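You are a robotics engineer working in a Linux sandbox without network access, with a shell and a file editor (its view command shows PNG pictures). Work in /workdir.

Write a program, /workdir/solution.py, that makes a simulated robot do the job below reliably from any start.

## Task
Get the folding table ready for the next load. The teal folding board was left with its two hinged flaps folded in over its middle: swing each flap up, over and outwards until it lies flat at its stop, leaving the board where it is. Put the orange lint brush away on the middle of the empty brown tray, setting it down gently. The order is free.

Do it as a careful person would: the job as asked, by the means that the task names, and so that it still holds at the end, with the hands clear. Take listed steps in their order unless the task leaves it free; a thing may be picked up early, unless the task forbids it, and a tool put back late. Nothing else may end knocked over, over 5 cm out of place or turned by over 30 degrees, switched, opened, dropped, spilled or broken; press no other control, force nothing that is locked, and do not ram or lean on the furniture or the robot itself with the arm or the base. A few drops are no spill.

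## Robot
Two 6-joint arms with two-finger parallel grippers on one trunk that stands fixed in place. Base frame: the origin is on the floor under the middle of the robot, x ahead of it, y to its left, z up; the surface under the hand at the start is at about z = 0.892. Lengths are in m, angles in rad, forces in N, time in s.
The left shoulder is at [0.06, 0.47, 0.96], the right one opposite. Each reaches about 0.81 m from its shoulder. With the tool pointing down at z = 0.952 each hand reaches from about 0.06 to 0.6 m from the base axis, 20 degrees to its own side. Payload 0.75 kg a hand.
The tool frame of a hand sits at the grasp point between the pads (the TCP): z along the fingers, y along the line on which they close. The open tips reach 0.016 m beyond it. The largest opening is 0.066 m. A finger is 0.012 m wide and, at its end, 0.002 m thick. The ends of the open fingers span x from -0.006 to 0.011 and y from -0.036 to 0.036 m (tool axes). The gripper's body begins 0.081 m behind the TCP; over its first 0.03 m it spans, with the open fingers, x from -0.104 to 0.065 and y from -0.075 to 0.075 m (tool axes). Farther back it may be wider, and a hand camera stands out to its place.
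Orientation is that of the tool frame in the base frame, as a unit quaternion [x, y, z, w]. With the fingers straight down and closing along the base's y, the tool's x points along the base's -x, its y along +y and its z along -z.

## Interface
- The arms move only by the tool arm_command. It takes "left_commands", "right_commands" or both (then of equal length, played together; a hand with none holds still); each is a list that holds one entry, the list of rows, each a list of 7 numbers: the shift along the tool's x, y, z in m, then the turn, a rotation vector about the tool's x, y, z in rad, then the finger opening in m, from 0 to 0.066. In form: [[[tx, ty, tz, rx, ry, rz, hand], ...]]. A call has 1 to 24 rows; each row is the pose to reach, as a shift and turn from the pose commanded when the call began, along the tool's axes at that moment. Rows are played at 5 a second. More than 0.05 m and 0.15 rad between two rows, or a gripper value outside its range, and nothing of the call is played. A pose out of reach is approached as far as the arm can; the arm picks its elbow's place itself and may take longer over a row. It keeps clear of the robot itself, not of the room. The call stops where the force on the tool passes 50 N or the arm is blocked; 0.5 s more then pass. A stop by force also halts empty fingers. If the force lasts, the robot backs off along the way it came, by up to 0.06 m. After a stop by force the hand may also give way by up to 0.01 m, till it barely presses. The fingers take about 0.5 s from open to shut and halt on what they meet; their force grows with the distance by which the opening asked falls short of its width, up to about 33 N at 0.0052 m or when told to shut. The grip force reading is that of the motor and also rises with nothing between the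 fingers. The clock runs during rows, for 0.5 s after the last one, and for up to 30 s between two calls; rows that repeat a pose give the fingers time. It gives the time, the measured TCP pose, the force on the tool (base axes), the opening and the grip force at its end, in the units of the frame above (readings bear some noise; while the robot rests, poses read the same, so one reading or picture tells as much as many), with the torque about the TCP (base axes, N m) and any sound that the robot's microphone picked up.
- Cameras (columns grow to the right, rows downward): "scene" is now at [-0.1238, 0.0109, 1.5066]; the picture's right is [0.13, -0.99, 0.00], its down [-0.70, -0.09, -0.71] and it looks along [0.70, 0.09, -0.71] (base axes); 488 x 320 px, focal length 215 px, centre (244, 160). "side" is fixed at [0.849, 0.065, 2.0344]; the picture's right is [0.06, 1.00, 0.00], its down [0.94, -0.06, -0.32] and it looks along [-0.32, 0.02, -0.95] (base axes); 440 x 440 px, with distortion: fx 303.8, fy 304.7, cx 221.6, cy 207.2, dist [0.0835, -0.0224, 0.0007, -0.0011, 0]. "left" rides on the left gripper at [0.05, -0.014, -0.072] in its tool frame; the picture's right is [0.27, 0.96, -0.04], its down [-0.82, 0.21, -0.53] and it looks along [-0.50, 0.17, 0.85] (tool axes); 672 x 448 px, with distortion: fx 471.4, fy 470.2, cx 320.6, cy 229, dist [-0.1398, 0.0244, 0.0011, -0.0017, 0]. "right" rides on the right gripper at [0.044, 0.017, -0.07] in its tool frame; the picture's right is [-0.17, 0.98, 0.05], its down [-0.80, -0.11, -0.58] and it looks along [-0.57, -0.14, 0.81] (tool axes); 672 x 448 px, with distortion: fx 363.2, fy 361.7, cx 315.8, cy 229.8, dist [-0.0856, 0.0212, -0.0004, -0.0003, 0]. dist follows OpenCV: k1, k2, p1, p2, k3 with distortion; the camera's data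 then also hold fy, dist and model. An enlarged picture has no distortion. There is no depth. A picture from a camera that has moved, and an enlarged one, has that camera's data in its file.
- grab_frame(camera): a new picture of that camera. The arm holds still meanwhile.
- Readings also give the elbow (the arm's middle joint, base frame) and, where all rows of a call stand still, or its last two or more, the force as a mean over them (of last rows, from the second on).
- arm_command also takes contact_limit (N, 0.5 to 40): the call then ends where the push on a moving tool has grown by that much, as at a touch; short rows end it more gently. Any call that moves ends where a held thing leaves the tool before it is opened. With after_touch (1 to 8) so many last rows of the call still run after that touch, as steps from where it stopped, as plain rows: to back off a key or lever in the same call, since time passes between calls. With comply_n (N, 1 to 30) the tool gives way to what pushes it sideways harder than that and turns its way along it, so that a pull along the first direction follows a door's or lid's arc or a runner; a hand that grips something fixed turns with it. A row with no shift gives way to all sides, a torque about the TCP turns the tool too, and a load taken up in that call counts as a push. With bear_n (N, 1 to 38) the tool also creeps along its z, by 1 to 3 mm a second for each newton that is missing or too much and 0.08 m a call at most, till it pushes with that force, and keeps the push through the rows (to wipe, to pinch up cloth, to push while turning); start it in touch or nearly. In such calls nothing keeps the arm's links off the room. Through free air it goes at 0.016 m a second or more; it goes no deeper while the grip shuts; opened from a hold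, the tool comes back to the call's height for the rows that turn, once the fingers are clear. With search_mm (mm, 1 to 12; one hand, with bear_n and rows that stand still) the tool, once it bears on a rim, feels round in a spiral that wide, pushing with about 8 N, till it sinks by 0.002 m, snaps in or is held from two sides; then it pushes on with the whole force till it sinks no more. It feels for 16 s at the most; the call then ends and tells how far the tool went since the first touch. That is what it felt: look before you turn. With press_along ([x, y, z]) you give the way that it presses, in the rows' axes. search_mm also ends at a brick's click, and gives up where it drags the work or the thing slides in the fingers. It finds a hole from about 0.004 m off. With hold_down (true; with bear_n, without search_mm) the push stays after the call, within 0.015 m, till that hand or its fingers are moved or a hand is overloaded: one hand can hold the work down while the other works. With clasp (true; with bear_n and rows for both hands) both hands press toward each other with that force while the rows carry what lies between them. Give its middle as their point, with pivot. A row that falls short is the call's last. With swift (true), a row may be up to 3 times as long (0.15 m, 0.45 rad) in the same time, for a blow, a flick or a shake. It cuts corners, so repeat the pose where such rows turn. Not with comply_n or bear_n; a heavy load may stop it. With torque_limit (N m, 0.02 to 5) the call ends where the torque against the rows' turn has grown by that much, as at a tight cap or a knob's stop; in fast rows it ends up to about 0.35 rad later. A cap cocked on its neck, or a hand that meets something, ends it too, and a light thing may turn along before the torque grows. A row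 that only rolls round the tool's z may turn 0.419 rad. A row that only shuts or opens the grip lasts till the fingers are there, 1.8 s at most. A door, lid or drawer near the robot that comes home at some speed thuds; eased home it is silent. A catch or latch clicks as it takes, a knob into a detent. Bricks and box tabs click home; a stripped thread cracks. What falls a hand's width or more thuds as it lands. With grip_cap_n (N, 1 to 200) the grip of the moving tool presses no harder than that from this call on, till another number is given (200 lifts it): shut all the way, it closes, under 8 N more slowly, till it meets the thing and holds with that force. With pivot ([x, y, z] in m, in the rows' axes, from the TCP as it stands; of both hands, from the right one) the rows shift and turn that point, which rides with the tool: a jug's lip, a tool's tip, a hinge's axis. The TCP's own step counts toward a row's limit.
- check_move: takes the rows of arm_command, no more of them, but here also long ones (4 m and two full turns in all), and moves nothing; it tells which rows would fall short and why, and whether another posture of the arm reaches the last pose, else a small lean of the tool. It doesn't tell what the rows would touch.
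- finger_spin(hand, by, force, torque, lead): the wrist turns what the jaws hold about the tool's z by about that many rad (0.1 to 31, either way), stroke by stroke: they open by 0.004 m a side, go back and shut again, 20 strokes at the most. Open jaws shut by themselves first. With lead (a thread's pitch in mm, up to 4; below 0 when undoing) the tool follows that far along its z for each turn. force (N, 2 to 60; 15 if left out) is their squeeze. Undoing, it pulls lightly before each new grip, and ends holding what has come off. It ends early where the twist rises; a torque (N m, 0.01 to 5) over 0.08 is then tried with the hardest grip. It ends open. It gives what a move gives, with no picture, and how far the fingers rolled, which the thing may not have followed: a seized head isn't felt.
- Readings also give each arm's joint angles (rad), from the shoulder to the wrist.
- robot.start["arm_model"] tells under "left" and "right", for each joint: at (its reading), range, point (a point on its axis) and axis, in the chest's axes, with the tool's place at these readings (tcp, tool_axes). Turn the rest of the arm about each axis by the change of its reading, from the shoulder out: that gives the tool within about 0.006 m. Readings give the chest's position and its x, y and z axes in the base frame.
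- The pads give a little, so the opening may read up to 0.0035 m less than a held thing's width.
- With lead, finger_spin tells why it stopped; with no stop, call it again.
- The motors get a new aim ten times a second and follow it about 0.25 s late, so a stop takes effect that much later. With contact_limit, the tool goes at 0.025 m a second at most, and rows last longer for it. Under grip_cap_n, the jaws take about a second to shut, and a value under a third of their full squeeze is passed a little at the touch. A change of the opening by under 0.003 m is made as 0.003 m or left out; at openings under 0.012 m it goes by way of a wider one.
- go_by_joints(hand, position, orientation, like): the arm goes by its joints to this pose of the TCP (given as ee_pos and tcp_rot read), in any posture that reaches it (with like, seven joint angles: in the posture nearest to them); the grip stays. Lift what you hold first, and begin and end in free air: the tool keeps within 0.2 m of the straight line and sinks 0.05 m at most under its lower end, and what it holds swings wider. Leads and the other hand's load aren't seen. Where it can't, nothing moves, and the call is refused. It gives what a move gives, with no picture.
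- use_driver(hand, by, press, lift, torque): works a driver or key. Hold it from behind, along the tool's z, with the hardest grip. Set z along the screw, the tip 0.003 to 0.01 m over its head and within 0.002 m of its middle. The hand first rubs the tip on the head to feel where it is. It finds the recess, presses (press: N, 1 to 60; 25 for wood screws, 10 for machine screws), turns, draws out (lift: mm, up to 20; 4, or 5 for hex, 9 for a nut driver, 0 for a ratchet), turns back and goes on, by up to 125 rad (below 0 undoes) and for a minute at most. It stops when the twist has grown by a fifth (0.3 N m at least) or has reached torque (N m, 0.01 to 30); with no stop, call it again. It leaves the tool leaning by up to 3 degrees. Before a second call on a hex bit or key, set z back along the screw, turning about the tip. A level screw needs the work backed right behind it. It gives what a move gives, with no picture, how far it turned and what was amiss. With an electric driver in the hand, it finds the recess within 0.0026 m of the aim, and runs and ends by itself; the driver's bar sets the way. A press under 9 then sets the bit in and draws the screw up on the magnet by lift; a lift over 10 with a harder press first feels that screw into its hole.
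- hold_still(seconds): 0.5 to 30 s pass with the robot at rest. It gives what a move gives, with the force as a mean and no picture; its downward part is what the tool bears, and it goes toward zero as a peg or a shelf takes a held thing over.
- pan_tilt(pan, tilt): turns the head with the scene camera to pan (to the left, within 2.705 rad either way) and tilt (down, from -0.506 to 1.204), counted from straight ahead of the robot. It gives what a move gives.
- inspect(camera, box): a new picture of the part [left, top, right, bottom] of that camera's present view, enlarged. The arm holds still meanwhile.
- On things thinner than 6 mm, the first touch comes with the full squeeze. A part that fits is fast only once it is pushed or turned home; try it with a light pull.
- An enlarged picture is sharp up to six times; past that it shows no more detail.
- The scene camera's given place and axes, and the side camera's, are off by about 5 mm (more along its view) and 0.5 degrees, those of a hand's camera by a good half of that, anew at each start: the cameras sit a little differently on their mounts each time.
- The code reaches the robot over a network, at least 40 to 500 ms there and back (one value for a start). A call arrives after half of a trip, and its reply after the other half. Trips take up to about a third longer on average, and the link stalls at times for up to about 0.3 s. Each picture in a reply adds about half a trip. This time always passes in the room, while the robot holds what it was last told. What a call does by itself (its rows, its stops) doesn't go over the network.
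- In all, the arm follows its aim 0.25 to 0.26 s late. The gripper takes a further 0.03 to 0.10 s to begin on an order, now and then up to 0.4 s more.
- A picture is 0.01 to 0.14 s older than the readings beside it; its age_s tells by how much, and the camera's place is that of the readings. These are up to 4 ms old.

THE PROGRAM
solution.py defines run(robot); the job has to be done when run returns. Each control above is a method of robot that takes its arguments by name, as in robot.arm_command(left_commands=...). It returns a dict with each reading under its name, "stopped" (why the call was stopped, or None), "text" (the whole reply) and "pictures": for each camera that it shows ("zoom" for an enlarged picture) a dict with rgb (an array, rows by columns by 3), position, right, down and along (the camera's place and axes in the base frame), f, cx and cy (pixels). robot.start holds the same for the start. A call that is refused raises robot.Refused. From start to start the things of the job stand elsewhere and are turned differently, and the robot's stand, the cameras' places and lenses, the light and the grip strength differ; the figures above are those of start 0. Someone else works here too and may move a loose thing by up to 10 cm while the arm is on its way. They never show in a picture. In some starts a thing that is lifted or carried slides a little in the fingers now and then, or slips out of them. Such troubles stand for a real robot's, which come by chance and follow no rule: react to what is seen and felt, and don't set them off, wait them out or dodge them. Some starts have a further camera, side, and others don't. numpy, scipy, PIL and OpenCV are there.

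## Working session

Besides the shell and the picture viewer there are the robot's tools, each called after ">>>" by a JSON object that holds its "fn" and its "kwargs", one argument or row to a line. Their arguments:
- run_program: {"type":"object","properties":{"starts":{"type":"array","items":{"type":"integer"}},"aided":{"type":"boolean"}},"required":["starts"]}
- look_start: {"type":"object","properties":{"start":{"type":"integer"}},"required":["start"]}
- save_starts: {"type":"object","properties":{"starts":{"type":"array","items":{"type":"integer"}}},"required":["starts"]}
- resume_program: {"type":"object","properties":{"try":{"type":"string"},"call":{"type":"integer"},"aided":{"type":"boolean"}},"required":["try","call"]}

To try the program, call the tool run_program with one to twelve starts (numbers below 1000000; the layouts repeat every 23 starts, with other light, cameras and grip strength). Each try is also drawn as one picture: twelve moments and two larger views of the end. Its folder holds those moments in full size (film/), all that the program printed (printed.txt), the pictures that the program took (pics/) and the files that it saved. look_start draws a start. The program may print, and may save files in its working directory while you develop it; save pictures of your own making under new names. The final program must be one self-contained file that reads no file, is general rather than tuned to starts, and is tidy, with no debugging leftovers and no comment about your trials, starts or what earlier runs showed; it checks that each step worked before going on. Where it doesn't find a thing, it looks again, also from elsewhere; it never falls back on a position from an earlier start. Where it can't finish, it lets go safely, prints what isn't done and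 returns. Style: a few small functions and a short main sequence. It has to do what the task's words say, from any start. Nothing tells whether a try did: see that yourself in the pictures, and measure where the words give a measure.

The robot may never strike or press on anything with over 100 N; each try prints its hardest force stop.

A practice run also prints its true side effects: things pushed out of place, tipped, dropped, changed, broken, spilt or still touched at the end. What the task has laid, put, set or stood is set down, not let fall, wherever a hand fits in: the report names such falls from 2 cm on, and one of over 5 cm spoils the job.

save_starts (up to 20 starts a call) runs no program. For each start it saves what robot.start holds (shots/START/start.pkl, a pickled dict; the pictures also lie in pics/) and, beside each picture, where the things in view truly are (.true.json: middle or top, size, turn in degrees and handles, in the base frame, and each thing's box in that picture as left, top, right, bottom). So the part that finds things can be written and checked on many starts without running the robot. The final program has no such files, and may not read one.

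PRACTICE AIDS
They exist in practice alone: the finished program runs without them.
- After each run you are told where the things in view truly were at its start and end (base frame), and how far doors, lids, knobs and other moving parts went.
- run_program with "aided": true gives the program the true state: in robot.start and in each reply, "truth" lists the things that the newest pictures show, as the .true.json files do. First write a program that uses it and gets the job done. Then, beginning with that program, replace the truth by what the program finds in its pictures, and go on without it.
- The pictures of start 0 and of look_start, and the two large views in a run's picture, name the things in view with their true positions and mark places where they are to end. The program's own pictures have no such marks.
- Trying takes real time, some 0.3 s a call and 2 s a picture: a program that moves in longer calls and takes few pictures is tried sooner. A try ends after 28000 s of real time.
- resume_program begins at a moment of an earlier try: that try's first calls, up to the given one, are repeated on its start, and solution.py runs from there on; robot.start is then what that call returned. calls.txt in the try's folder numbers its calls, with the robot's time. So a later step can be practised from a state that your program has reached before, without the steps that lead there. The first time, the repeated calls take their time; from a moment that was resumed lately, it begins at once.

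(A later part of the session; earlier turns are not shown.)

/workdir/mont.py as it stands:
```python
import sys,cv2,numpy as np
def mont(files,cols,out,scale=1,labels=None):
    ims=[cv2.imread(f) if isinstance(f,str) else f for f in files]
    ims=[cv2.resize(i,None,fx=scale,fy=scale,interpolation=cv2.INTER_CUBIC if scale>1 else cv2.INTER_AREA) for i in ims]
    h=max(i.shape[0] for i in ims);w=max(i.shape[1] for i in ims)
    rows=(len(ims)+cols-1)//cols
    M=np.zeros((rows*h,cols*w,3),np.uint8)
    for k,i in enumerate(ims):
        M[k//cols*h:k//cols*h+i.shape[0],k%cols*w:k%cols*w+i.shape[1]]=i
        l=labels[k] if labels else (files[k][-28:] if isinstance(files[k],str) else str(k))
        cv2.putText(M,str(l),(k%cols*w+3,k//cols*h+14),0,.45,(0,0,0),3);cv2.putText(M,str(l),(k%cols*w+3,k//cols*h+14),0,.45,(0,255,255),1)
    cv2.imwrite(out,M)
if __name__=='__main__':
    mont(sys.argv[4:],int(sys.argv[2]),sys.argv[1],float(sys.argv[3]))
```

View /workdir/v/a.png

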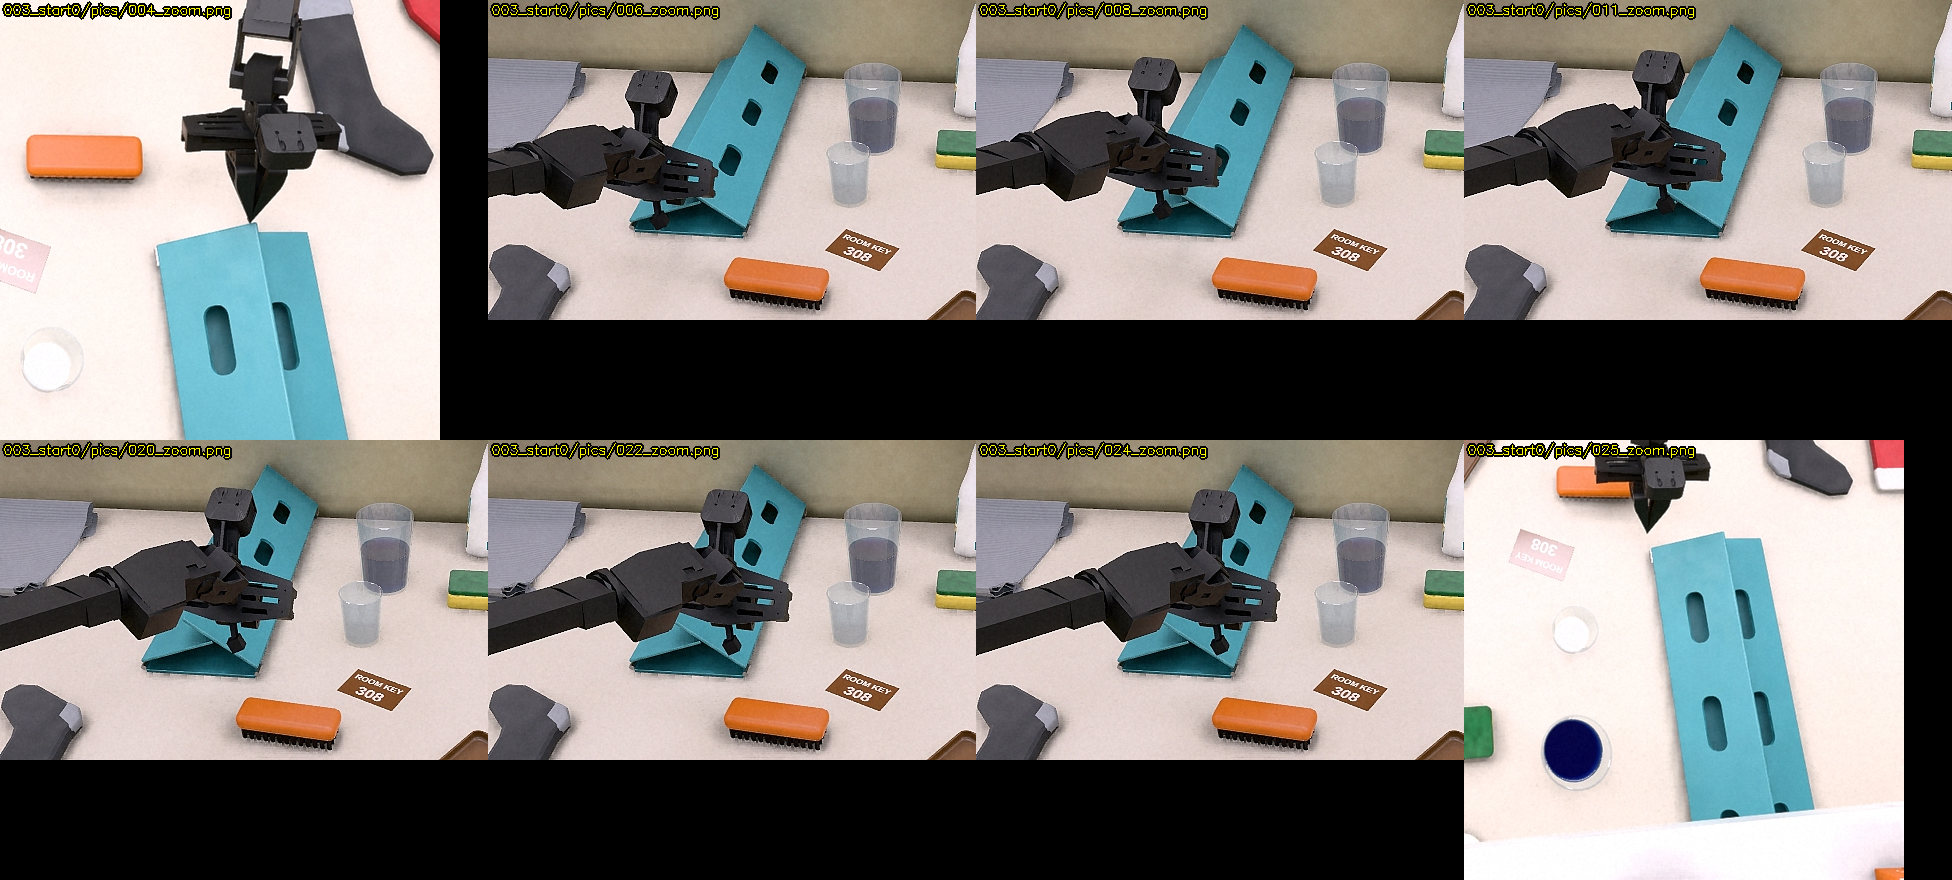

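```bash
cd /workdir; cat > kin.py <<'E'
import numpy as np
from scipy.spatial.transform import Rotation as Rot
UP=np.array([0,0,1.])
class Kin:
    def __init__(s,side):
        s.sh=np.array([0.06,0.47 if side=='left' else -0.47,0.96]); m=-1 if side=='left' else 1
        s.sign=np.array([m,1,1,m,1,m]); s.L1,s.L2,s.L3,s.b=0.3059,0.3,0.1998,0.196
    def q(s,raw): return np.delete(np.array(raw),2)*s.sign
    def fk(s,q):
        R=(Rot.from_euler('ZY',[q[0],q[1]+q[2]])*Rot.from_euler('ZYZ',q[3:])).as_matrix()
        r=s.L1*np.sin(q[1]+s.b)+s.L2*np.sin(q[1]+q[2]); h=s.L1*np.cos(q[1]+s.b)+s.L2*np.cos(q[1]+q[2])
        return s.sh+[r*np.cos(q[0]),r*np.sin(q[0]),h]+s.L3*R[:,2],R
    def ik(s,p,R):
        w=p-s.L3*R[:,2]-s.sh; d=np.linalg.norm(w); q0=np.arctan2(w[1],w[0]); a=np.arctan2(np.hypot(*w[:2]),w[2])
        up=a-np.arccos(np.clip((s.L1**2+d*d-s.L2**2)/(2*s.L1*d),-1,1)); fo=a+np.arccos(np.clip((s.L2**2+d*d-s.L1**2)/(2*s.L2*d),-1,1))
        e=(Rot.from_euler('ZY',[q0,fo]).inv()*Rot.from_matrix(R)).as_euler('ZYZ')
        return np.array([q0,up-s.b,fo-up+s.b,*e]),d
def aim(yaw,pitch,roll):
    return Rot.from_euler('ZYZ',[yaw,np.pi/2+pitch,roll]).as_matrix()
E
python3 - <<'E'
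import sys; sys.path.insert(0,'/workdir')
from kin import *; import pickle
np.set_printoptions(precision=4,suppress=True)
for s in (0,3,4,8):
  st=pickle.load(open(f'/workdir/shots/{s}/start.pkl','rb'))
  for side in('left','right'):
    k=Kin(side);q=k.q(st[side+'_joint angles']);p,R=k.fk(q)
    Rm=Rot.from_quat(st[side+'_tcp_rot']).as_matrix()
    print(p-st[side+'_ee_pos'],Rot.from_matrix(R@Rm.T).as_rotvec(),k.ik(np.array(st[side+'_ee_pos']),Rm)[0]-q, st['chest position'])
E
cat > solution.py <<'E'
import numpy as np, os, sys, time, pickle
sys.path.insert(0,'/workdir')
from kin import *
np.set_printoptions(precision=4,suppress=True,linewidth=200)
DOWN=np.diag([-1.,1,-1])
LOG=[]
class Arm:
    def __init__(s,robot,side):
        s.robot,s.side=robot,side; s.k=Kin(side)
        s.p=np.array([0.33,0.47 if side=='left' else -0.47,1.15]); s.R=DOWN; s.g=0.066
        s.r=robot.go_by_joints(hand=side,position=s.p.tolist(),orientation=[0,1,0,0])
    def go(s,p,R=None,g=None,step=0.02,**kw):
        R=s.R if R is None else R; g=s.g if g is None else g
        d=s.R.T@(p-s.p); w=Rot.from_matrix(s.R.T@R).as_rotvec()
        n=int(min(24,max(1,np.ceil(np.linalg.norm(d)/step),np.ceil(np.linalg.norm(w)/.12))))
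        rows=[[*map(float,d*i/n),*map(float,w*i/n),g] for i in range(1,n+1)]
        q0=s.k.q(s.r[s.side+'_joint angles'])
        qb=s.k.ik(s.p+s.R@d*(n-1)/n,s.R@Rot.from_rotvec(w*(n-1)/n).as_matrix())[0]
        s.r=r=s.robot.arm_command(**{s.side+'_commands':[rows]},**kw)
        s.p,s.R,s.g=np.array(p),R,g
        q=s.k.q(r[s.side+'_joint angles']); qc=s.k.ik(s.p,s.R)[0]
        print(s.side,'t',r['t'],'err',np.array(r[s.side+'_ee_pos'])-p,'moved',q-q0,'last',qc-qb,'lag',qc-q,r['stopped'],[l for l in r['text'].split('\n') if not l.startswith(('left','right','chest','head','t:'))])
        LOG.append(('move',s.side,r,s.p,s.R))
        return r
def tr(r):
    print('    ',[(t['name'][14:],t['now'],t['pivot']) for t in r['truth'] if 'flap' in t['name']])
def run(robot):
    T={t['name']:t for t in robot.start['truth']}
    LOG.append(('start',robot.start))
    L,Rr=T['folding board left flap'],T['folding board right flap']
    pl,pr=np.array(L['pivot']),np.array(Rr['pivot'])
    v=pl-pr;W=np.linalg.norm(v);v/=W;u=np.array([v[1],-v[0],0]);z=np.array([0,0,1.])
    front=(pl+pr)/2-1.54*W*u-0.067*W*z
    arms=[Arm(robot,'left'),Arm(robot,'right')]
    def zoom(cam,c,half):
        pic=robot.start['pictures'][cam]; d=c-pic['position']; k=pic['f']/(d@pic['along'])
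        x,y=pic['cx']+k*d@pic['right'],pic['cy']+k*d@pic['down']; h=half*k; H,Wd=pic['rgb'].shape[:2]
        r=robot.inspect(camera=cam,box=[int(max(0,x-h)),int(max(0,y-h)),int(min(Wd,x+h)),int(min(H,y+h))]); LOG.append(('zoom',cam,r)); return r
    zoom('scene',front+0.2*u+0.04*z,0.22)
    for a in arms:
        if np.linalg.norm(front-a.k.sh)>0.85: continue
        az=np.arctan2(*(front-a.k.sh)[1::-1])
        for yaw,pitch,roll,back,h in [(az*.5,1.1,0,0.12,0.2),(az*.7,0.95,0,0.12,0.13),(az*.7,0.9,0.9,0.10,0.13),(az*.7,0.9,-0.9,0.10,0.13),(az*.7,0.8,-1.6,0.10,0.16),(az*.7,0.95,0,0.06,0.12),(az*.7,0.8,1.6,0.10,0.16),(az*0.3,1.4,0,0.14,0.2)]:
            R=aim(yaw,pitch,roll); p=front-back*np.array([np.cos(yaw),np.sin(yaw),0])+h*z
            if a.k.ik(p,R)[1]>0.595: print('skip'); continue
            r=a.go(p,R)
            LOG.append(('hand',a.side,robot.grab_frame(camera=a.side),r))
        a.go(np.array([0.33,a.k.sh[1],1.15]),DOWN)
    a=arms[0] if front[1]>-0.1 else arms[1]
    az=np.arctan2(*(front-a.k.sh)[1::-1])
    R=aim(az,0.7 if abs(az)<.4 else 0.5,0)
    def P(ang,r,ins): 
        ang=np.radians(ang); return pr+u*(-1.54*W+ins)+r*(-v*np.cos(ang)+z*np.sin(ang))
    a.go(P(150,0.7*W,-0.05)+[0,0,0.05],R,0.0)
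    a.go(P(151,0.7*W,-0.03),step=0.01)
    a.go(P(151,0.7*W,0.006),step=0.006)
    tr(zoom('side',front,0.15))
    for ang in (135,115,125,105,97,91,85,79,70):
        r=a.go(P(ang,0.63*W,0.008),step=0.006)
        tr(zoom('side',front,0.2))
    r=robot.hold_still(seconds=2); print(r['text'][-200:])
    tr(zoom('side',front,0.3))
    a.go(np.array([0.33,a.k.sh[1],1.15]),DOWN)
    tr(zoom('scene',front+0.2*u+0.04*z,0.22))
    pickle.dump(LOG,open('log.pkl','wb'))
E
```

```text
[-0.     -0.0003  0.0002] [-0.0014  0.0004 -0.002 ] [-0.0001 -0.0003  0.0009  0.0014 -0.0009 -0.0018] [-0.0, 0.0001, 0.96]
[-0.0002 -0.0003  0.0003] [ 0.0001  0.0004 -0.0006] [ 0.0012  0.      0.001  -0.0001 -0.0014  0.0005] [-0.0, 0.0001, 0.96]
[-0.0002  0.      0.0002] [ 0.0001  0.0004 -0.0026] [ 0.0001  0.0001  0.0005 -0.0001 -0.0011 -0.0026] [0.0, -0.0001, 0.96]
[0.0003 0.0001 0.0003] [ 0.0009 -0.0016  0.    ] [ 0.0005 -0.0004  0.0017  0.0002  0.0005  0.0006] [0.0, -0.0001, 0.96]
[0.0004 0.     0.0003] [ 0.0008  0.0001 -0.002 ] [-0.0007 -0.0013  0.0029 -0.0003 -0.0023 -0.0027] [0.0001, -0.0, 0.96]
[ 0.0004 -0.0003  0.0003] [-0.0012  0.001   0.001 ] [ 0.0012 -0.0013  0.0029  0.     -0.0032  0.0022] [0.0001, -0.0, 0.96]
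[-0.0005 -0.0002 -0.0003] [ 0.0009  0.0022 -0.002 ] [ 0.0007 -0.0012  0.0006  0.0012 -0.0016 -0.0014] [-0.0, 0.0001, 0.9599]
[-0.0001 -0.     -0.    ] [-0.0013  0.0017  0.001 ] [ 0.0001 -0.0015  0.0023 -0.0006 -0.0028  0.0011] [-0.0, 0.0001, 0.9599]
```

>>> {"fn": "run_program", "kwargs": {
  "starts": [0,4,7],
  "aided": true
}}

```text
start 0: the program ran to its end; ended at 64 s after 46 calls; force stops 0; side effects: none; picture: runs/004_start0/film.png
truly, at the start (base frame, m): folding board right flap middle [0.839, 0.339, 0.948], turned to 140.8 degrees (shut 0.0, open 160.0); folding board left flap middle [0.837, 0.404, 0.931], turned to 160.0 degrees (shut 0.0, open 160.0); lint brush middle [0.512, 0.216, 0.911], turned -95.0 degrees; amenity tray middle [0.409, -0.02, 0.899], turned 145.0 degrees; sock pair middle [0.435, 0.536, 0.901]; sock pair middle [0.436, 0.688, 0.901]; laundry token middle [0.64, -0.359, 0.897], turned 103.0 degrees
truly, at the end (base frame, m): folding board right flap middle [0.843, 0.232, 0.895], turned to -0.0 degrees (shut 0.0, open 160.0); folding board left flap middle [0.838, 0.404, 0.931], turned to 160.0 degrees (shut 0.0, open 160.0); lint brush middle [0.512, 0.216, 0.911], turned -95.0 degrees; amenity tray middle [0.409, -0.02, 0.899], turned 145.0 degrees; sock pair middle [0.435, 0.536, 0.901]; sock pair middle [0.436, 0.688, 0.901]; laundry token middle [0.64, -0.359, 0.897], turned 103.0 degrees; laundry token middle [0.629, -0.302, 0.897], turned 109.0 degrees; laundry token middle [0.644, -0.328, 0.897], turned -111.0 degrees; laundry token middle [0.679, -0.359, 0.897], turned -42.0 degrees; dollar coin middle [0.634, -0.262, 0.897], turned 124.0 degrees
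truly, parts that move: folding board right flap turns from 0 (shut) to 160 (open) degrees: 140.8 at the start, -0 to 140.8 on the way, -0 at the end; folding board left flap turns from 0 (shut) to 160 (open) degrees: 160 at the start, 160 to 160 on the way, 160 at the end
, 0.294, 0.903]), ('left flap', 160.0, [0.837, 0.46, 0.903])]
left t 47.5 err [-0.0031  0.0027 -0.0098] moved [-0.073  0.    -0.052  0.138  0.068 -0.177] last [-0.0111  0.0021 -0.0109  0.0165  0.0114 -0.0218] lag [-0.0022 -0.0047 -0.0167 -0.0017 -0.0001 -0.0017] None []
     [('right flap', 100.5, [0.841, 0.294, 0.903]), ('left flap', 160.0, [0.837, 0.46, 0.903])]
left t 49.2 err [-0.0022  0.0029 -0.0076] moved [-0.031  0.012 -0.033  0.049  0.028 -0.068] last [-0.011   0.0042 -0.0094  0.0166  0.0083 -0.0219] lag [-0.0044 -0.0045 -0.0112  0.0023 -0.0037 -0.0029] None []
     [('right flap', 92.4, [0.841, 0.294, 0.903]), ('left flap', 160.0, [0.837, 0.46, 0.903])]
left t 50.7 err [-0.0025  0.0028 -0.0077] moved [-0.027  0.011 -0.018  0.038  0.014 -0.049] last [-0.0123  0.006  -0.0101  0.0185  0.0081 -0.0245] lag [-0.0021 -0.0036 -0.0132  0.0024 -0.0018 -0.0041] None []
     [('right flap', 86.8, [0.841, 0.294, 0.903]), ('left flap', 160.0, [0.837, 0.46, 0.903])]
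left t 52.2 err [-0.0027  0.0026 -0.0085] moved [-0.024  0.014 -0.017  0.041  0.012 -0.052] last [-0.0121  0.0071 -0.0097  0.018   0.007  -0.0239] lag [-0.0024 -0.0036 -0.0153 -0.0017 -0.     -0.001 ] None []
     [('right flap', 51.2, [0.841, 0.294, 0.903]), ('left flap', 160.0, [0.837, 0.46, 0.903])]
left t 53.7 err [-0.002   0.0036 -0.0079] moved [-0.021  0.016 -0.019  0.029  0.012 -0.042] last [-0.0117  0.008  -0.0092  0.0176  0.0059 -0.0234] lag [-0.005  -0.0037 -0.0143  0.0054 -0.0005 -0.0069] None ['heard: thud']
     [('right flap', -0.0, [0.841, 0.294, 0.903]), ('left flap', 160.0, [0.837, 0.46, 0.903])]
left t 55.4 err [-0.0023  0.003  -0.0088] moved [-0.035  0.027 -0.025  0.056  0.014 -0.073] last [-0.011   0.0091 -0.0086  0.0169  0.0046 -0.0226] lag [-0.0034 -0.0038 -0.0141  0.0024 -0.0016 -0.0041] None []
     [('right flap', -0.0, [0.841, 0.294, 0.903]), ('left flap', 160.0, [0.837, 0.46, 0.903])]
, 0.0, 1.553, -0.002, 1.862, 0.0]
right_elbow: [0.043, -0.47, 1.265]
chest position: [-0.0, 0.0001, 0.96]
chest axes: [[1.0, 0.0, 0.0], [0.0, 1.0, 0.0], [0.0, 0.0, 1.0]]
head pan, tilt: [0.131, 0.785]
     [('right flap', -0.0, [0.841, 0.294, 0.903]), ('left flap', 160.0, [0.837, 0.46, 0.903])]
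left t 63.3 err [ 0.0046 -0.0015 -0.0103] moved [ 0.449 -0.527 -0.078 -0.513  1.419  0.644] last [ 0.0383 -0.0087 -0.0196  0.0028  0.0741  0.0297] lag [ 0.005  -0.0255 -0.012   0.      0.0061  0.005 ] None []
     [('right flap', -0.0, [0.841, 0.294, 0.903]), ('left flap', 160.0, [0.837, 0.46, 0.903])]

start 4: the program ran to its end; ended at 85 s after 61 calls; force stops 0; side effects: none; picture: runs/004_start4/film.png
truly, at the start (base frame, m): folding board right flap middle [0.792, -0.038, 0.867], turned to 140.8 degrees (shut 0.0, open 160.0); folding board left flap middle [0.798, 0.024, 0.851], turned to 160.0 degrees (shut 0.0, open 160.0); lint brush middle [0.5, -0.053, 0.831], turned -88.0 degrees; amenity tray middle [0.366, -0.297, 0.82], turned 42.0 degrees; sock pair middle [0.452, 0.186, 0.821]; room key card middle [0.594, -0.206, 0.813], turned -80.0 degrees; sock pair middle [0.47, 0.322, 0.821]; room key card middle [0.616, -0.361, 0.813], turned -67.0 degrees
truly, at the end (base frame, m): folding board right flap middle [0.792, -0.038, 0.867], turned to 140.8 degrees (shut 0.0, open 160.0); folding board left flap middle [0.798, 0.024, 0.851], turned to 160.0 degrees (shut 0.0, open 160.0); lint brush middle [0.5, -0.053, 0.831], turned -88.0 degrees; amenity tray middle [0.366, -0.297, 0.82], turned 42.0 degrees; sock pair middle [0.452, 0.186, 0.821]; folding board middle [0.795, -0.001, 0.816], turned 84.0 degrees; sock pair middle [0.47, 0.322, 0.821]; room key card middle [0.594, -0.206, 0.813], turned -80.0 degrees; laundry token middle [0.554, -0.511, 0.817], turned 176.0 degrees; dollar coin middle [0.546, -0.541, 0.817], turned 119.0 degrees; laundry token middle [0.538, -0.576, 0.817], turned 104.0 degrees; dosing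 cup middle [0.721, -0.3, 0.844], turned 52.0 degrees; quarter coin middle [0.581, -0.513, 0.817], turned 97.0 degrees; quarter coin middle [0.575, -0.541, 0.817], turned 12.0 degrees; quarter coin middle [0.565, -0.569, 0.817], turned 134.0 degrees; laundry token middle [0.55, -0.6, 0.817], turned -115.0 degrees
truly, parts that move: folding board right flap turns from 0 (shut) to 160 (open) degrees: 140.8 at the start, 140.8 to 140.8 on the way, 140.8 at the end; folding board left flap turns from 0 (shut) to 160 (open) degrees: 160 at the start, 160 to 160 on the way, 160 at the end
0.08, 0.823]), ('left flap', 160.0, [0.803, 0.078, 0.823])]
left t 76.5 err [-0.012   0.0886 -0.0262] moved [-0.002  0.002 -0.005  0.033 -0.004 -0.034] last [-0.0075  0.0085 -0.0251 -0.0294  0.0178  0.0266] lag [-0.103   0.1689 -0.3569 -2.4978  0.1374  2.5037] None []
     [('right flap', 140.8, [0.788, -0.08, 0.823]), ('left flap', 160.0, [0.803, 0.078, 0.823])]
left t 77.4 err [-0.0109  0.1018 -0.0285] moved [ 0.     0.    -0.002 -0.007 -0.003  0.009] last [-0.0063  0.0103 -0.0229 -0.0096  0.0139  0.0074] lag [-0.1222  0.1987 -0.4215 -2.5211  0.1812  2.5181] None []
     [('right flap', 140.8, [0.788, -0.08, 0.823]), ('left flap', 160.0, [0.803, 0.078, 0.823])]
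left t 78.5 err [-0.0098  0.1118 -0.0294] moved [-0.002  0.    -0.002 -0.016 -0.002  0.018] last [-0.007   0.0136 -0.0274 -0.0071  0.0153  0.0049] lag [-0.1344  0.2253 -0.4734 -2.5189  0.2134  2.5092] None []
     [('right flap', 140.8, [0.788, -0.08, 0.823]), ('left flap', 160.0, [0.803, 0.078, 0.823])]
left t 79.3 err [-0.0089  0.1219 -0.0292] moved [ 0.     0.002  0.    -0.01   0.002  0.008] last [-0.0069  0.0154 -0.0292 -0.0056  0.0152  0.0036] lag [-0.1483  0.2537 -0.5306 -2.5194  0.2414  2.5074] None []
     [('right flap', 140.8, [0.788, -0.08, 0.823]), ('left flap', 160.0, [0.803, 0.078, 0.823])]
left t 80.2 err [-0.0078  0.131  -0.0276] moved [-0.001  0.001 -0.003 -0.007 -0.002  0.006] last [-0.0066  0.0173 -0.031  -0.005   0.0151  0.0032] lag [-0.1606  0.2866 -0.5883 -2.5213  0.273   2.5066] None []
     [('right flap', 140.8, [0.788, -0.08, 0.823]), ('left flap', 160.0, [0.803, 0.078, 0.823])]
left t 81.1 err [-0.0064  0.1457 -0.0243] moved [ 0.     0.002 -0.002 -0.002  0.     0.003] last [-0.0062  0.02   -0.0344 -0.0055  0.0155  0.0041] lag [-0.1795  0.3421 -0.6842 -2.5322  0.3173  2.512 ] None []
     [('right flap', 140.8, [0.788, -0.08, 0.823]), ('left flap', 160.0, [0.803, 0.078, 0.823])]
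0, 1.553, 0.005, 1.855, 0.002]
right_elbow: [0.049, -0.4702, 1.266]
chest position: [0.0001, -0.0, 0.96]
chest axes: [[1.0, 0.0, 0.0], [0.0, 1.0, 0.0], [0.0, 0.0, 1.0]]
head pan, tilt: [-0.129, 0.887]
     [('right flap', 140.8, [0.788, -0.08, 0.823]), ('left flap', 160.0, [0.803, 0.078, 0.823])]
left t 84.7 err [ 0.2104 -0.4123 -0.2634] moved [ 0.003  0.     0.009 -0.002 -0.016 -0.005] last [ 0.0738  0.0041 -0.0382  0.0142  0.0774  0.0493] lag [ 0.707  -0.8705 -0.005  -3.      1.8931  3.042 ] None []
     [('right flap', 140.8, [0.788, -0.08, 0.823]), ('left flap', 160.0, [0.803, 0.078, 0.823])]

start 7: the program ran to its end; ended at 84 s after 59 calls; force stops 0; side effects: none; picture: runs/004_start7/film.png
truly, at the start (base frame, m): folding board right flap middle [0.772, 0.065, 0.89], turned to 140.8 degrees (shut 0.0, open 160.0); folding board left flap middle [0.771, 0.129, 0.874], turned to 160.0 degrees (shut 0.0, open 160.0); lint brush middle [0.369, -0.011, 0.851], turned 179.0 degrees; amenity tray middle [0.362, -0.243, 0.841], turned 129.0 degrees; sock pair middle [0.397, 0.255, 0.844]; sock pair middle [0.399, 0.397, 0.844]; room key card middle [0.568, -0.156, 0.835], turned -81.0 degrees; room key card middle [0.536, -0.31, 0.835], turned -92.0 degrees
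truly, at the end (base frame, m): folding board right flap middle [0.772, 0.065, 0.89], turned to 140.8 degrees (shut 0.0, open 160.0); folding board left flap middle [0.771, 0.129, 0.874], turned to 160.0 degrees (shut 0.0, open 160.0); lint brush middle [0.369, -0.011, 0.851], turned 179.0 degrees; amenity tray middle [0.362, -0.243, 0.841], turned 129.0 degrees; face cloth middle [0.433, 0.643, 0.838], its own corners [[0.583, 0.529, 0.838], [0.551, 0.778, 0.838], [0.296, 0.75, 0.84], [0.329, 0.501, 0.838]], 100% lying open; laundry token middle [0.575, -0.527, 0.839], turned 107.0 degrees; dollar coin middle [0.581, -0.491, 0.839], turned 122.0 degrees; laundry token middle [0.588, -0.459, 0.839], turned 179.0 degrees; room key card middle [0.536, -0.31, 0.835], turned -92.0 degrees; sock pair middle [0.399, 0.397, 0.844]; laundry token middle [0.589, -0.55, 0.839], turned -112.0 degrees; laundry token middle [0.584, -0.578, 0.839], turned 101.0 degrees; quarter coin middle [0.604, -0.518, 0.839], turned 137.0 degrees; quarter coin middle [0.614, -0.489, 0.839], turned 14.0 degrees; quarter coin middle [0.618, -0.46, 0.839], turned 100.0 degrees; coin tray middle [0.615, -0.518, 0.841], turned 91.0 degrees
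truly, parts that move: folding board right flap turns from 0 (shut) to 160 (open) degrees: 140.8 at the start, 140.8 to 140.8 on the way, 140.8 at the end; folding board left flap turns from 0 (shut) to 160 (open) degrees: 160 at the start, 160 to 160 on the way, 160 at the end
[0.773, 0.022, 0.846]), ('left flap', 160.0, [0.77, 0.184, 0.846])]
left t 70.7 err [-0.0375  0.1156  0.0005] moved [-0.019  0.    -0.014 -0.021  0.018  0.   ] last [-0.0084  0.0065 -0.0211 -0.2249  0.0002  0.2213] lag [-0.1434  0.2835 -0.3852  0.5825  0.0912 -0.5938] None []
     [('right flap', 140.8, [0.773, 0.022, 0.846]), ('left flap', 160.0, [0.77, 0.184, 0.846])]
left t 71.8 err [-0.0374  0.1241 -0.    ] moved [-0.013  0.005 -0.014  0.025  0.008 -0.032] last [-0.007   0.0083 -0.0183 -0.1183  0.0062  0.1153] lag [-0.1516  0.303  -0.4251  0.1587  0.098  -0.1721] None []
     [('right flap', 140.8, [0.773, 0.022, 0.846]), ('left flap', 160.0, [0.77, 0.184, 0.846])]
left t 72.6 err [-0.037   0.1333 -0.0004] moved [-0.001  0.003 -0.004 -0.004  0.004  0.   ] last [-0.0077  0.011  -0.0211 -0.0865  0.0088  0.0833] lag [-0.1662  0.3218 -0.4629 -0.024   0.1109  0.0081] None []
     [('right flap', 140.8, [0.773, 0.022, 0.846]), ('left flap', 160.0, [0.77, 0.184, 0.846])]
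left t 73.7 err [-0.0365  0.1334 -0.0013] moved [-0.023  0.021 -0.028 -0.015  0.017  0.005] last [-0.0075  0.0124 -0.0216 -0.0564  0.0094  0.0534] lag [-0.1583  0.3253 -0.4775 -0.129   0.1124  0.1171] None []
     [('right flap', 140.8, [0.773, 0.022, 0.846]), ('left flap', 160.0, [0.77, 0.184, 0.846])]
left t 74.7 err [-0.0365  0.1329 -0.0012] moved [-0.021  0.021 -0.026 -0.028  0.019  0.018] last [-0.0072  0.0135 -0.0218 -0.0375  0.0094  0.0347] lag [-0.1518  0.3311 -0.4947 -0.1791  0.1119  0.1716] None []
     [('right flap', 140.8, [0.773, 0.022, 0.846]), ('left flap', 160.0, [0.77, 0.184, 0.846])]
left t 76.0 err [-0.036   0.1326 -0.0015] moved [-0.03   0.039 -0.042 -0.012  0.025 -0.005] last [-0.0067  0.0149 -0.0221 -0.0229  0.0089  0.0205] lag [-0.1422  0.336  -0.5174 -0.2375  0.113   0.2392] None []
     [('right flap', 140.8, [0.773, 0.022, 0.846]), ('left flap', 160.0, [0.77, 0.184, 0.846])]
 1.555, 0.003, 1.854, 0.007]
right_elbow: [0.048, -0.4699, 1.266]
chest position: [-0.0, 0.0001, 0.9599]
chest axes: [[1.0, 0.0, 0.0], [0.0, 1.0, 0.0], [0.0, 0.0, 1.0]]
head pan, tilt: [-0.157, 0.702]
     [('right flap', 140.8, [0.773, 0.022, 0.846]), ('left flap', 160.0, [0.77, 0.184, 0.846])]
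left t 84.2 err [-0.0381  0.1071  0.0382] moved [ 1.089 -0.522 -0.494 -1.217  2.024  1.722] last [ 0.0636  0.0065 -0.0367  0.0132  0.0738  0.0412] lag [-0.387  -0.0575  0.186  -0.068  -0.2239 -0.361 ] None []
     [('right flap', 140.8, [0.773, 0.022, 0.846]), ('left flap', 160.0, [0.77, 0.184, 0.846])]
```

```bash
cd /workdir; for s in 0 4 7; do echo == $s; grep -E '^(left|right) t|flap' runs/004_start$s/printed.txt | head -$((s==0?20:21)) | sed 's/  */ /g' | cut -c1-330; done
```

```text
== 0
left t 5.0 err [-0.0013 0.0013 0.0001] moved [-0.242 0.105 0.135 0.079 -0.716 -0.167] last [-0.0216 0.0225 0.0126 0.0175 -0.0855 -0.0185] lag [-0.0024 -0.0007 0.0033 0.0001 -0.0139 -0.0015] None []
left t 6.9 err [ 0.0012 -0.0007 -0.0098] moved [ 0.015 -0.021 0.331 0.003 -0.434 0.026] last [ 0.0047 -0.0036 0.0783 0.0051 -0.1126 0.0035] lag [-0.0012 -0.0295 0.0131 0.0127 -0.0224 -0.0108] None []
left t 9.6 err [-0.0046 -0.0003 -0.0065] moved [ 0. 0.014 0.002 0.025 -0.086 0.878] last [ 0.0021 0.0056 -0.0034 -0.0044 -0.0087 0.1176] lag [ 0.0027 0.0009 -0.0145 -0.0007 -0.0048 0.0039] None []
left t 13.7 err [-0.0028 0.0005 -0.0059] moved [ 0.004 0.003 -0.003 -0.004 -0.002 -1.784] last [ 0. 0. 0. -0. -0. -0.12] lag [-0.0013 -0.0021 -0.0115 0.0033 -0.0028 -0.0121] None []
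left t 16.1 err [ 0.0005 0.0003 -0.0157] moved [-0.004 -0.036 0. 0.021 -0.038 -0.723] last [-0.0041 -0.0095 0.0002 0.0175 -0.0054 -0.1337] lag [-0.0022 -0.0293 -0.004 0.0091 -0.0074 -0.0114] None []
left t 20.0 err [-0.0034 0.0011 -0.0069] moved [ 0.016 0.193 -0.164 -0.043 0.098 1.636] last [-0.0036 0.0155 -0.0127 0.0149 0.0071 0.0994] lag [-0.0003 -0.0039 -0.0127 -0.0009 -0.0044 0.0069] None []
left t 23.9 err [ 0.0014 -0.0011 -0.013 ] moved [-0.021 -0.193 0.158 0.055 -0.098 1.548] last [ 0.004 -0.0152 0.0098 -0.0178 -0.0053 0.1323] lag [ 0.0028 -0.0293 0.002 -0.0029 -0.0074 0.0046] None []
left t 28.1 err [-0.0015 0.0009 -0.0051] moved [-0.016 0.171 -0.518 -0.099 0.925 -1.597] last [ 0.0165 0.0113 -0.0271 -0.0382 0.0431 -0.087 ] lag [ 0.0015 -0.0038 -0.0113 -0.0024 -0.0009 -0.0073] None []
left t 30.8 err [ 0.0053 -0.0008 -0.0074] moved [ 0.245 -0.241 0.063 -0.032 0.347 0.185] last [ 0.0399 -0.0258 -0.0007 -0.0002 0.0479 0.0329] lag [ 0.005 -0.0225 -0.003 -0.003 0.0081 0. ] None []
left t 34.1 err [-0.0017 0.0023 -0.0001] moved [-0.154 0.202 0.469 -0.073 -1.548 0.086] last [-0.0073 0.0492 0.017 -0.0214 -0.1328 0.0297] lag [-0.0058 0.0046 0.0016 0.0126 -0.0169 -0.0174] None []
left t 36.1 err [-0.0013 0.0005 -0.0015] moved [ 0.011 0.145 0.02 -0.15 -0.164 0.162] last [ 0.0022 0.0249 0.0003 -0.0446 -0.0244 0.0462] lag [-0.0031 0.0009 -0.0024 0.0114 -0.0077 -0.0187] None []
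left t 38.2 err [-0.0043 -0.0001 -0.0069] moved [ 0.012 0.103 -0.131 0.004 0.037 0. ] last [ 0.0022 0.0144 -0.0211 -0.0006 0.007 0.0017] lag [ 0.0014 -0.0015 -0.0147 -0.0129 0.0001 0.0106] None []
 [('right flap', 140.8, [0.84, 0.295, 0.903]), ('left flap', 160.0, [0.836, 0.461, 0.903])]
left t 40.5 err [-0.0032 0.0043 -0.0111] moved [-0.061 0. -0.058 0.279 0.061 -0.32 ] last [-0.0114 -0.0005 -0.0103 0.0368 0.0112 -0.0431] lag [-0.0073 -0.0082 -0.0138 -0.0015 -0.0017 0.0002] None []
 [('right flap', 132.0, [0.841, 0.294, 0.903]), ('left flap', 160.0, [0.837, 0.46, 0.903])]
left t 43.0 err [-0.003 0.0027 -0.0139] moved [-0.077 0. -0.068 0.166 0.084 -0.2 ] last [-0.0103 -0. -0.0107 0.0176 0.0126 -0.0227] lag [-0.0035 -0.0135 -0.0146 -0.0014 -0.0023 -0.0039] None []
 [('right flap', 111.0, [0.841, 0.294, 0.903]), ('left flap', 160.0, [0.837, 0.46, 0.903])]
left t 45.0 err [-0.0006 -0.0013 -0.0089] moved [ 0.031 0. 0.019 -0.067 -0.035 0.084] last [ 0.0097 -0.0001 0.0084 -0.0217 -0.0097 0.0267] lag [ 0.004 -0.0148 0.0014 -0.012 -0.0071 0.0093] None []
 [('right flap', 117.6, [0.841, 0.294, 0.903]), ('left flap', 160.0, [0.837, 0.46, 0.903])]
left t 47.5 err [-0.0031 0.0027 -0.0098] moved [-0.073 0. -0.052 0.138 0.068 -0.177] last [-0.0111 0.0021 -0.0109 0.0165 0.0114 -0.0218] lag [-0.0022 -0.0047 -0.0167 -0.0017 -0.0001 -0.0017] None []
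== 4
left t 9.0 err [-0.0033 0.0048 -0.0083] moved [-0.892 0.645 -0.295 0.25 -0.74 -0.594] last [-0.0182 0.0515 -0.0546 0.0163 -0.0113 -0.0071] lag [-0.002 0.0013 -0.0221 0.0065 -0.0076 -0.0009] None []
left t 10.5 err [-0.0038 0.0003 -0.0237] moved [ 0.033 -0.014 0.361 0.094 -0.487 0.025] last [ 0.0122 -0.0028 0.0816 0.0291 -0.1202 0.003 ] lag [ 0.0069 -0.0424 0.0022 -0.0023 -0.0131 0.0078] None []
left t 12.8 err [-0.0038 0.0021 -0.0093] moved [ 0.014 0.007 -0.035 0.03 -0.046 0.888] last [ 0.0022 0.005 -0.0054 0. -0.0067 0.1143] lag [ 0.0019 -0.0069 -0.0092 0.0066 -0.0083 -0.0046] None []
left t 16.7 err [-0.0025 0.0017 -0.0086] moved [ 0.002 0.002 -0.003 -0.003 -0.003 -1.787] last [-0. -0. 0. -0. 0. -0.1125] lag [-0.0001 -0.0089 -0.0062 0.0096 -0.0053 -0.0176] None []
left t 18.6 err [ 0.0004 0.0016 -0.0243] moved [-0.007 -0.031 0.034 0.108 -0.054 -0.799] last [-0.0039 -0.0092 0.0044 0.0288 -0.0038 -0.1433] lag [-0.0043 -0.0423 0.0018 0.0129 -0.0068 -0.0175] None []
left t 22.0 err [-0.003 0.0025 -0.0092] moved [ 0.038 0.181 -0.267 -0.213 0.164 1.809] last [-0.0006 0.0177 -0.0241 0.0037 0.0178 0.1118] lag [ 0.0004 -0.0058 -0.0155 0.0046 0.0031 0.0034] None []
left t 25.5 err [ 0.0017 0.0016 -0.0242] moved [-0.04 -0.18 0.264 0.227 -0.162 1.367] last [ 0.0003 -0.0157 0.0186 0.0008 -0.0147 0.1129] lag [-0.0023 -0.0433 0.0048 -0.0011 -0.0088 0.0065] None []
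left t 29.6 err [-0.0014 0.0002 -0.0088] moved [-0.051 0.257 -0.78 -0.384 1.05 -1.569] last [ 0.009 0.0131 -0.0355 -0.04 0.036 -0.0942] lag [ 0.004 -0.0104 -0.0105 -0.0046 0.0013 -0.0098] None []
left t 34.8 err [ 0.0032 -0.0029 -0.0103] moved [ 0.898 -0.867 0.736 -0.112 0.28 0.658] last [ 0.0659 -0.0037 -0.0173 0.0004 0.0284 0.0564] lag [ 0.01 -0.0245 -0.013 0. 0.0021 0.007 ] None []
right t 40.2 err [-0.0009 -0.0039 -0.0091] moved [ 0.938 0.787 -0.525 -0.259 -0.651 0.597] last [ 0.0169 0.0625 -0.0795 -0.0133 0.0025 0. ] lag [ 0.0037 -0.0058 -0.0145 -0.0017 -0.0073 0.0002] None []
right t 41.7 err [-0.0025 0.0006 -0.0248] moved [-0.035 -0.051 0.419 -0.059 -0.51 -0.054] last [-0.0122 -0.009 0.0906 -0.023 -0.1237 -0.0095] lag [-0.003 -0.0484 0.0129 -0.0124 -0.0172 0.0067] None []
right t 44.0 err [-0.0046 -0.0017 -0.0087] moved [-0.007 -0.002 -0.023 -0.042 -0.054 0.918] last [-0.0001 0.0063 -0.008 -0.008 -0.0021 0.1184] lag [-0.0046 -0.0025 -0.0164 -0.0031 -0.0004 0.006 ] None []
right t 47.9 err [-0.0028 -0.0014 -0.0089] moved [-0.002 0.007 -0.009 0.002 0.004 -1.795] last [ 0. 0. 0. -0. -0. -0.1125] lag [-0.0026 -0.0095 -0.0074 -0.0051 -0.0044 0.001 ] None []
right t 49.7 err [ 0.0007 -0.0012 -0.0267] moved [ 0.005 -0.029 0.039 -0.105 -0.062 -0.61 ] last [-0.0002 -0.0113 0.0088 -0.0091 -0.0138 -0.1097] lag [ 0.0032 -0.0453 0.0023 -0.0023 -0.0054 -0.0004] None []
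right t 53.2 err [-0.0044 -0.0019 -0.0108] moved [-0.036 0.192 -0.304 0.204 0.194 1.375] last [-0.0055 0.0158 -0.0221 0.0217 0.009 0.0929] lag [-0.0024 -0.0041 -0.0225 -0.0018 0.0048 0.0115] None []
right t 56.7 err [ 0.0009 -0.0007 -0.0262] moved [ 0.036 -0.192 0.304 -0.193 -0.197 1.808] last [ 0.0063 -0.0127 0.015 -0.0296 -0.0017 0.144 ] lag [ 0.0032 -0.0453 0.0023 -0.0133 -0.0024 0.0166] None []
right t 62.2 err [ 0.0032 0.0011 -0.0106] moved [-0.902 -0.712 0.113 0.455 1.278 -2.238] last [-0.0458 -0.0019 -0.0242 -0.0292 0.0441 -0.0946] lag [ 0. -0.0245 -0.013 -0.005 0.0021 -0.003 ] None []
left t 67.5 err [-0.0142 0.0371 0.0075] moved [-0.739 0.61 0.224 0.908 -1.807 -0.963] last [-0.0108 0.0664 -0.0493 0.3702 0.0514 -0.3472] lag [-0.0269 0.1127 -0.089 1.941 0.0674 -1.8988] None []
left t 69.6 err [-0.018 0.0349 0.0115] moved [ 0.019 0.13 -0.021 2.015 0.052 -2.027] last [ 0.0047 0.0246 -0.0111 0.0249 0.0133 -0.0223] lag [-0.0166 0.1258 -0.1205 0.1823 0.1016 -0.113 ] None []
left t 71.6 err [-0.0218 0.0383 0.0027] moved [ 0.041 0.08 -0.117 0.124 -0.041 0.004] last [ 0.0061 0.0116 -0.023 0.0585 -0.0101 -0.0554] lag [-0.0125 0.1225 -0.156 -5.9336 0.0705 5.8993] None []
 [('right flap', 140.8, [0.788, -0.08, 0.823]), ('left flap', 160.0, [0.803, 0.078, 0.823])]
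== 7
left t 7.9 err [-0.0025 0.0034 -0.0086] moved [-0.849 0.38 0.016 0.255 -0.791 -0.595] last [-0.0267 0.0436 -0.0286 0.0255 -0.0321 -0.021 ] lag [-0.001 -0.0044 -0.0148 0.003 -0.0075 -0.0008] None []
left t 9.3 err [-0.0016 -0.0013 -0.0181] moved [ 0.04 -0.002 0.326 0.087 -0.471 0.026] last [ 0.0132 0.0008 0.0772 0.0339 -0.1186 -0.0029] lag [ 0.0035 -0.0398 0.0065 0.0122 -0.0088 -0.0062] None []
left t 11.6 err [-0.0044 0.0026 -0.0082] moved [ 0.009 0.007 -0.015 0.061 -0.05 0.85 ] last [ 0.0026 0.005 -0.0041 0.0007 -0.008 0.1137] lag [ 0.005 -0.0046 -0.0139 -0.0014 -0.0102 0.0104] None []
left t 15.4 err [-0.0023 0.0017 -0.0065] moved [ 0.005 0. -0.004 -0.007 -0.013 -1.78 ] last [ 0. 0. -0. -0. 0. -0.1125] lag [ 0. -0.0046 -0.0099 0.0056 0.0028 -0.0096] None []
left t 17.3 err [ 0.0021 0.0009 -0.0188] moved [-0.007 -0.031 0.014 0.103 -0.036 -0.792] last [-0.0047 -0.0093 0.0022 0.0291 -0.0011 -0.144 ] lag [-0.0062 -0.0386 0.0022 0.0117 -0.0001 -0.0145] None []
left t 20.7 err [-0.0033 0.001 -0.0079] moved [ 0.042 0.176 -0.206 -0.217 0.118 1.815] last [-0.0008 0.0161 -0.0178 0.0056 0.0133 0.109 ] lag [ 0.0012 -0.007 -0.0102 0.0099 -0.0009 -0.0019] None []
left t 24.2 err [ 0.002 0.001 -0.0171] moved [-0.045 -0.178 0.204 0.229 -0.11 1.358] last [ 0.0004 -0.0155 0.0145 -0.0023 -0.0112 0.1166] lag [-0.0032 -0.0366 0.0042 -0.0003 -0.0081 0.0125] None []
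left t 28.2 err [-0.0026 0.0012 -0.0053] moved [-0.052 0.178 -0.598 -0.407 0.946 -1.533] last [ 0.0108 0.0068 -0.0224 -0.0408 0.0288 -0.087 ] lag [ 0.0033 -0.001 -0.0157 -0.0017 0.0019 -0.0066] None []
left t 32.7 err [ 0.0033 -0.0007 -0.0108] moved [ 0.858 -0.532 0.277 -0.106 0.409 0.656] last [ 0.0659 0.0001 -0.021 0.0004 0.03 0.0553] lag [ 0.002 -0.0225 -0.015 0. 0.0041 -0.003 ] None []
right t 38.2 err [-0.0018 -0.006 -0.0114] moved [ 1.009 0.807 -0.344 -0.304 -1.014 0.533] last [ 0.0159 0.065 -0.0745 -0.0157 -0.012 -0.0036] lag [ 0.0019 -0.004 -0.0231 -0.0002 -0.0046 -0.0029] None []
right t 40.5 err [-0.0037 -0.0016 -0.0108] moved [-0.004 0.052 -0.075 -0.019 -0.032 0.895] last [-0.0002 0.0071 -0.01 -0.0061 -0.0012 0.1159] lag [-0.0029 -0.0076 -0.0119 -0.0052 -0.0038 0.008 ] None []
right t 44.2 err [-0.0015 -0.0012 -0.0098] moved [-0.001 0.002 -0.002 -0.005 -0.005 -1.784] last [ 0. 0. 0. -0. 0. -0.12] lag [-0.0019 -0.0096 -0.0099 -0.0002 0.0012 -0.008 ] None []
right t 46.0 err [ 0.0017 -0.0006 -0.0315] moved [ 0.007 -0.026 0.045 -0.082 -0.066 -0.633] last [-0. -0.0117 0.0107 -0.0072 -0.0153 -0.1116] lag [ 0.0022 -0.0497 0.0026 -0.0011 -0.0054 -0.0091] None []
right t 49.5 err [-0.0039 -0.0011 -0.0108] moved [-0.037 0.246 -0.431 0.172 0.265 1.398] last [-0.0053 0.0222 -0.0356 0.0186 0.0164 0.0969] lag [-0.0034 -0.0041 -0.0209 -0.0018 0.0029 0.0098] None []
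right t 53.1 err [ 0.0008 -0.001 -0.0306] moved [ 0.038 -0.248 0.433 -0.171 -0.264 1.789] last [ 0.006 -0.0136 0.0178 -0.0243 -0.0043 0.1375] lag [ 0.0012 -0.0477 0.0006 -0.0021 -0.0064 0.0039] None []
right t 58.5 err [ 0.0027 0.0026 -0.01 ] moved [-1.005 -0.84 0.393 0.41 1.114 -2.189] last [-0.0564 -0.0004 -0.0223 -0.0296 0.0399 -0.1025] lag [-0.007 -0.0185 -0.017 -0.003 0.0041 -0.007 ] None []
left t 63.2 err [-0.0164 0.0429 0.0126] moved [-0.684 0.349 0.492 0.846 -1.793 -0.928] last [-0.0136 0.0633 -0.0248 0.2543 0.0787 -0.2329] lag [-0.0425 0.1396 -0.0614 2.0373 0.1175 -1.9866] None []
left t 64.2 err [-0.0343 0.0389 0.0534] moved [ 0.002 0.03 -0.001 0.313 -0.019 -0.305] last [ 0.006 0.0261 -0.0063 0.022 0.0195 -0.0185] lag [-0.0072 0.261 -0.0841 1.9416 0.2592 -1.879 ] None []
left t 66.2 err [-0.0356 0.0405 0.0471] moved [ 0.061 0.083 -0.086 0.241 -0.049 -0.199] last [ 0.0077 0.0098 -0.0182 0.0318 -0.0075 -0.0274] lag [-0.011 0.2442 -0.1203 -4.3846 0.2546 4.439 ] None []
 [('right flap', 140.8, [0.773, 0.022, 0.846]), ('left flap', 160.0, [0.77, 0.184, 0.846])]
left t 67.2 err [-0.037 0.0666 0.0303] moved [ 0. 0.004 -0.005 0.033 0. -0.034] last [-0.0076 0.0023 -0.0163 6.243 -0.014 -6.2472] lag [-0.0582 0.25 -0.2085 1.6874 0.1688 -1.6595] None []
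```

```bash
cd /workdir; python3 - <<'E'
import pickle
for s in (4,7):
    L=pickle.load(open(f'runs/004_start{s}/log.pkl','rb'))
    n=0
    for e in L:
        if e[0]=='move':
            x=[l for l in e[2]['text'].split('\n') if not l.startswith(('left_','right_','chest','head','t:')) and 'allow a turn' not in l]
            if x and n<4: print(e[2]['t'],x,[k for k in e[2] if not k.startswith(('left_','right_'))], e[2]['left_joint angles']);n+=1
E
python3 mont.py v/a.png 4 .7 $(ls runs/004_start4/pics/*{left,right}.png | grep -v 000_ ) $(ls runs/004_start4/pics/*zoom.png | head -1)
```

```text
67.5 ["left hand out of reach, approached as far as the arm can: row 23 (row 23: the arm can't take that pose from this posture; short by 0.018 m and 0.052 rad)"] ['stopped', 'text', 't', 'left hand out of reach, approached as far as the arm can', "left joints allow a turn about the tool's z of", 'chest position', 'chest axes', 'head pan, tilt', 'truth', 'pictures'] [0.749, 0.38, 0.0, 1.777, -0.908, 0.047, 0.97]
73.5 ['left hand out of reach, approached as far as the arm can: row 6 (row 6: joint 4, 6 at its end (1 is at the shoulder); short by 0.004 m and 0.0 rad)'] ['stopped', 'text', 't', 'left hand out of reach, approached as far as the arm can', "left joints allow a turn about the tool's z of", 'chest position', 'chest axes', 'head pan, tilt', 'truth', 'pictures'] [0.707, 0.609, 0.0, 1.55, -3.046, -0.012, 3.075]
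74.3 ['left hand out of reach, approached as far as the arm can: row 1 (row 1: joint 4, 6 at its end (1 is at the shoulder); short by 0.005 m and 0.0 rad)'] ['stopped', 'text', 't', 'left hand out of reach, approached as far as the arm can', "left joints allow a turn about the tool's z of", 'chest position', 'chest axes', 'head pan, tilt', 'truth', 'pictures'] [0.707, 0.609, 0.0, 1.546, -3.046, -0.016, 3.084]
75.4 ["left hand out of reach, approached as far as the arm can: row 2 (row 2: the arm can't take that pose from this posture; short by 0.005 m and 0.0 rad)"] ['stopped', 'text', 't', 'left hand out of reach, approached as far as the arm can', "left joints allow a turn about the tool's z of", 'chest position', 'chest axes', 'head pan, tilt', 'truth', 'pictures'] [0.705, 0.609, 0.0, 1.55, -3.011, -0.012, 3.047]
63.2 ["left hand out of reach, approached as far as the arm can: row 20 (row 20: the arm can't take that pose from this posture; short by 0.005 m and 0.017 rad)"] ['stopped', 'text', 't', 'left hand out of reach, approached as far as the arm can', "left joints allow a turn about the tool's z of", 'chest position', 'chest axes', 'head pan, tilt', 'truth', 'pictures'] [0.686, 0.117, 0.0, 2.047, -0.846, 0.059, 0.925]
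64.2 ["left hand out of reach, approached as far as the arm can: row 2 (row 2: the arm can't take that pose from this posture; short by 0.006 m and 0.0 rad)"] ['stopped', 'text', 't', 'left hand out of reach, approached as far as the arm can', "left joints allow a turn about the tool's z of", 'chest position', 'chest axes', 'head pan, tilt', 'truth', 'pictures'] [0.684, 0.147, 0.0, 2.046, -1.159, 0.04, 1.23]
67.2 ["left hand out of reach, approached as far as the arm can: row 1 (row 1: the arm can't take that pose from this posture; short by 0.004 m and 0.0 rad)"] ['stopped', 'text', 't', 'left hand out of reach, approached as far as the arm can', "left joints allow a turn about the tool's z of", 'chest position', 'chest axes', 'head pan, tilt', 'truth', 'pictures'] [0.623, 0.234, 0.0, 1.955, -1.433, -0.009, 1.463]
68.0 ["left hand out of reach, approached as far as the arm can: row 1 (row 1: the arm can't take that pose from this posture; short by 0.004 m and 0.0 rad)"] ['stopped', 'text', 't', 'left hand out of reach, approached as far as the arm can', "left joints allow a turn about the tool's z of", 'chest position', 'chest axes', 'head pan, tilt', 'truth', 'pictures'] [0.623, 0.236, 0.0, 1.95, -1.459, -0.009, 1.492]
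```

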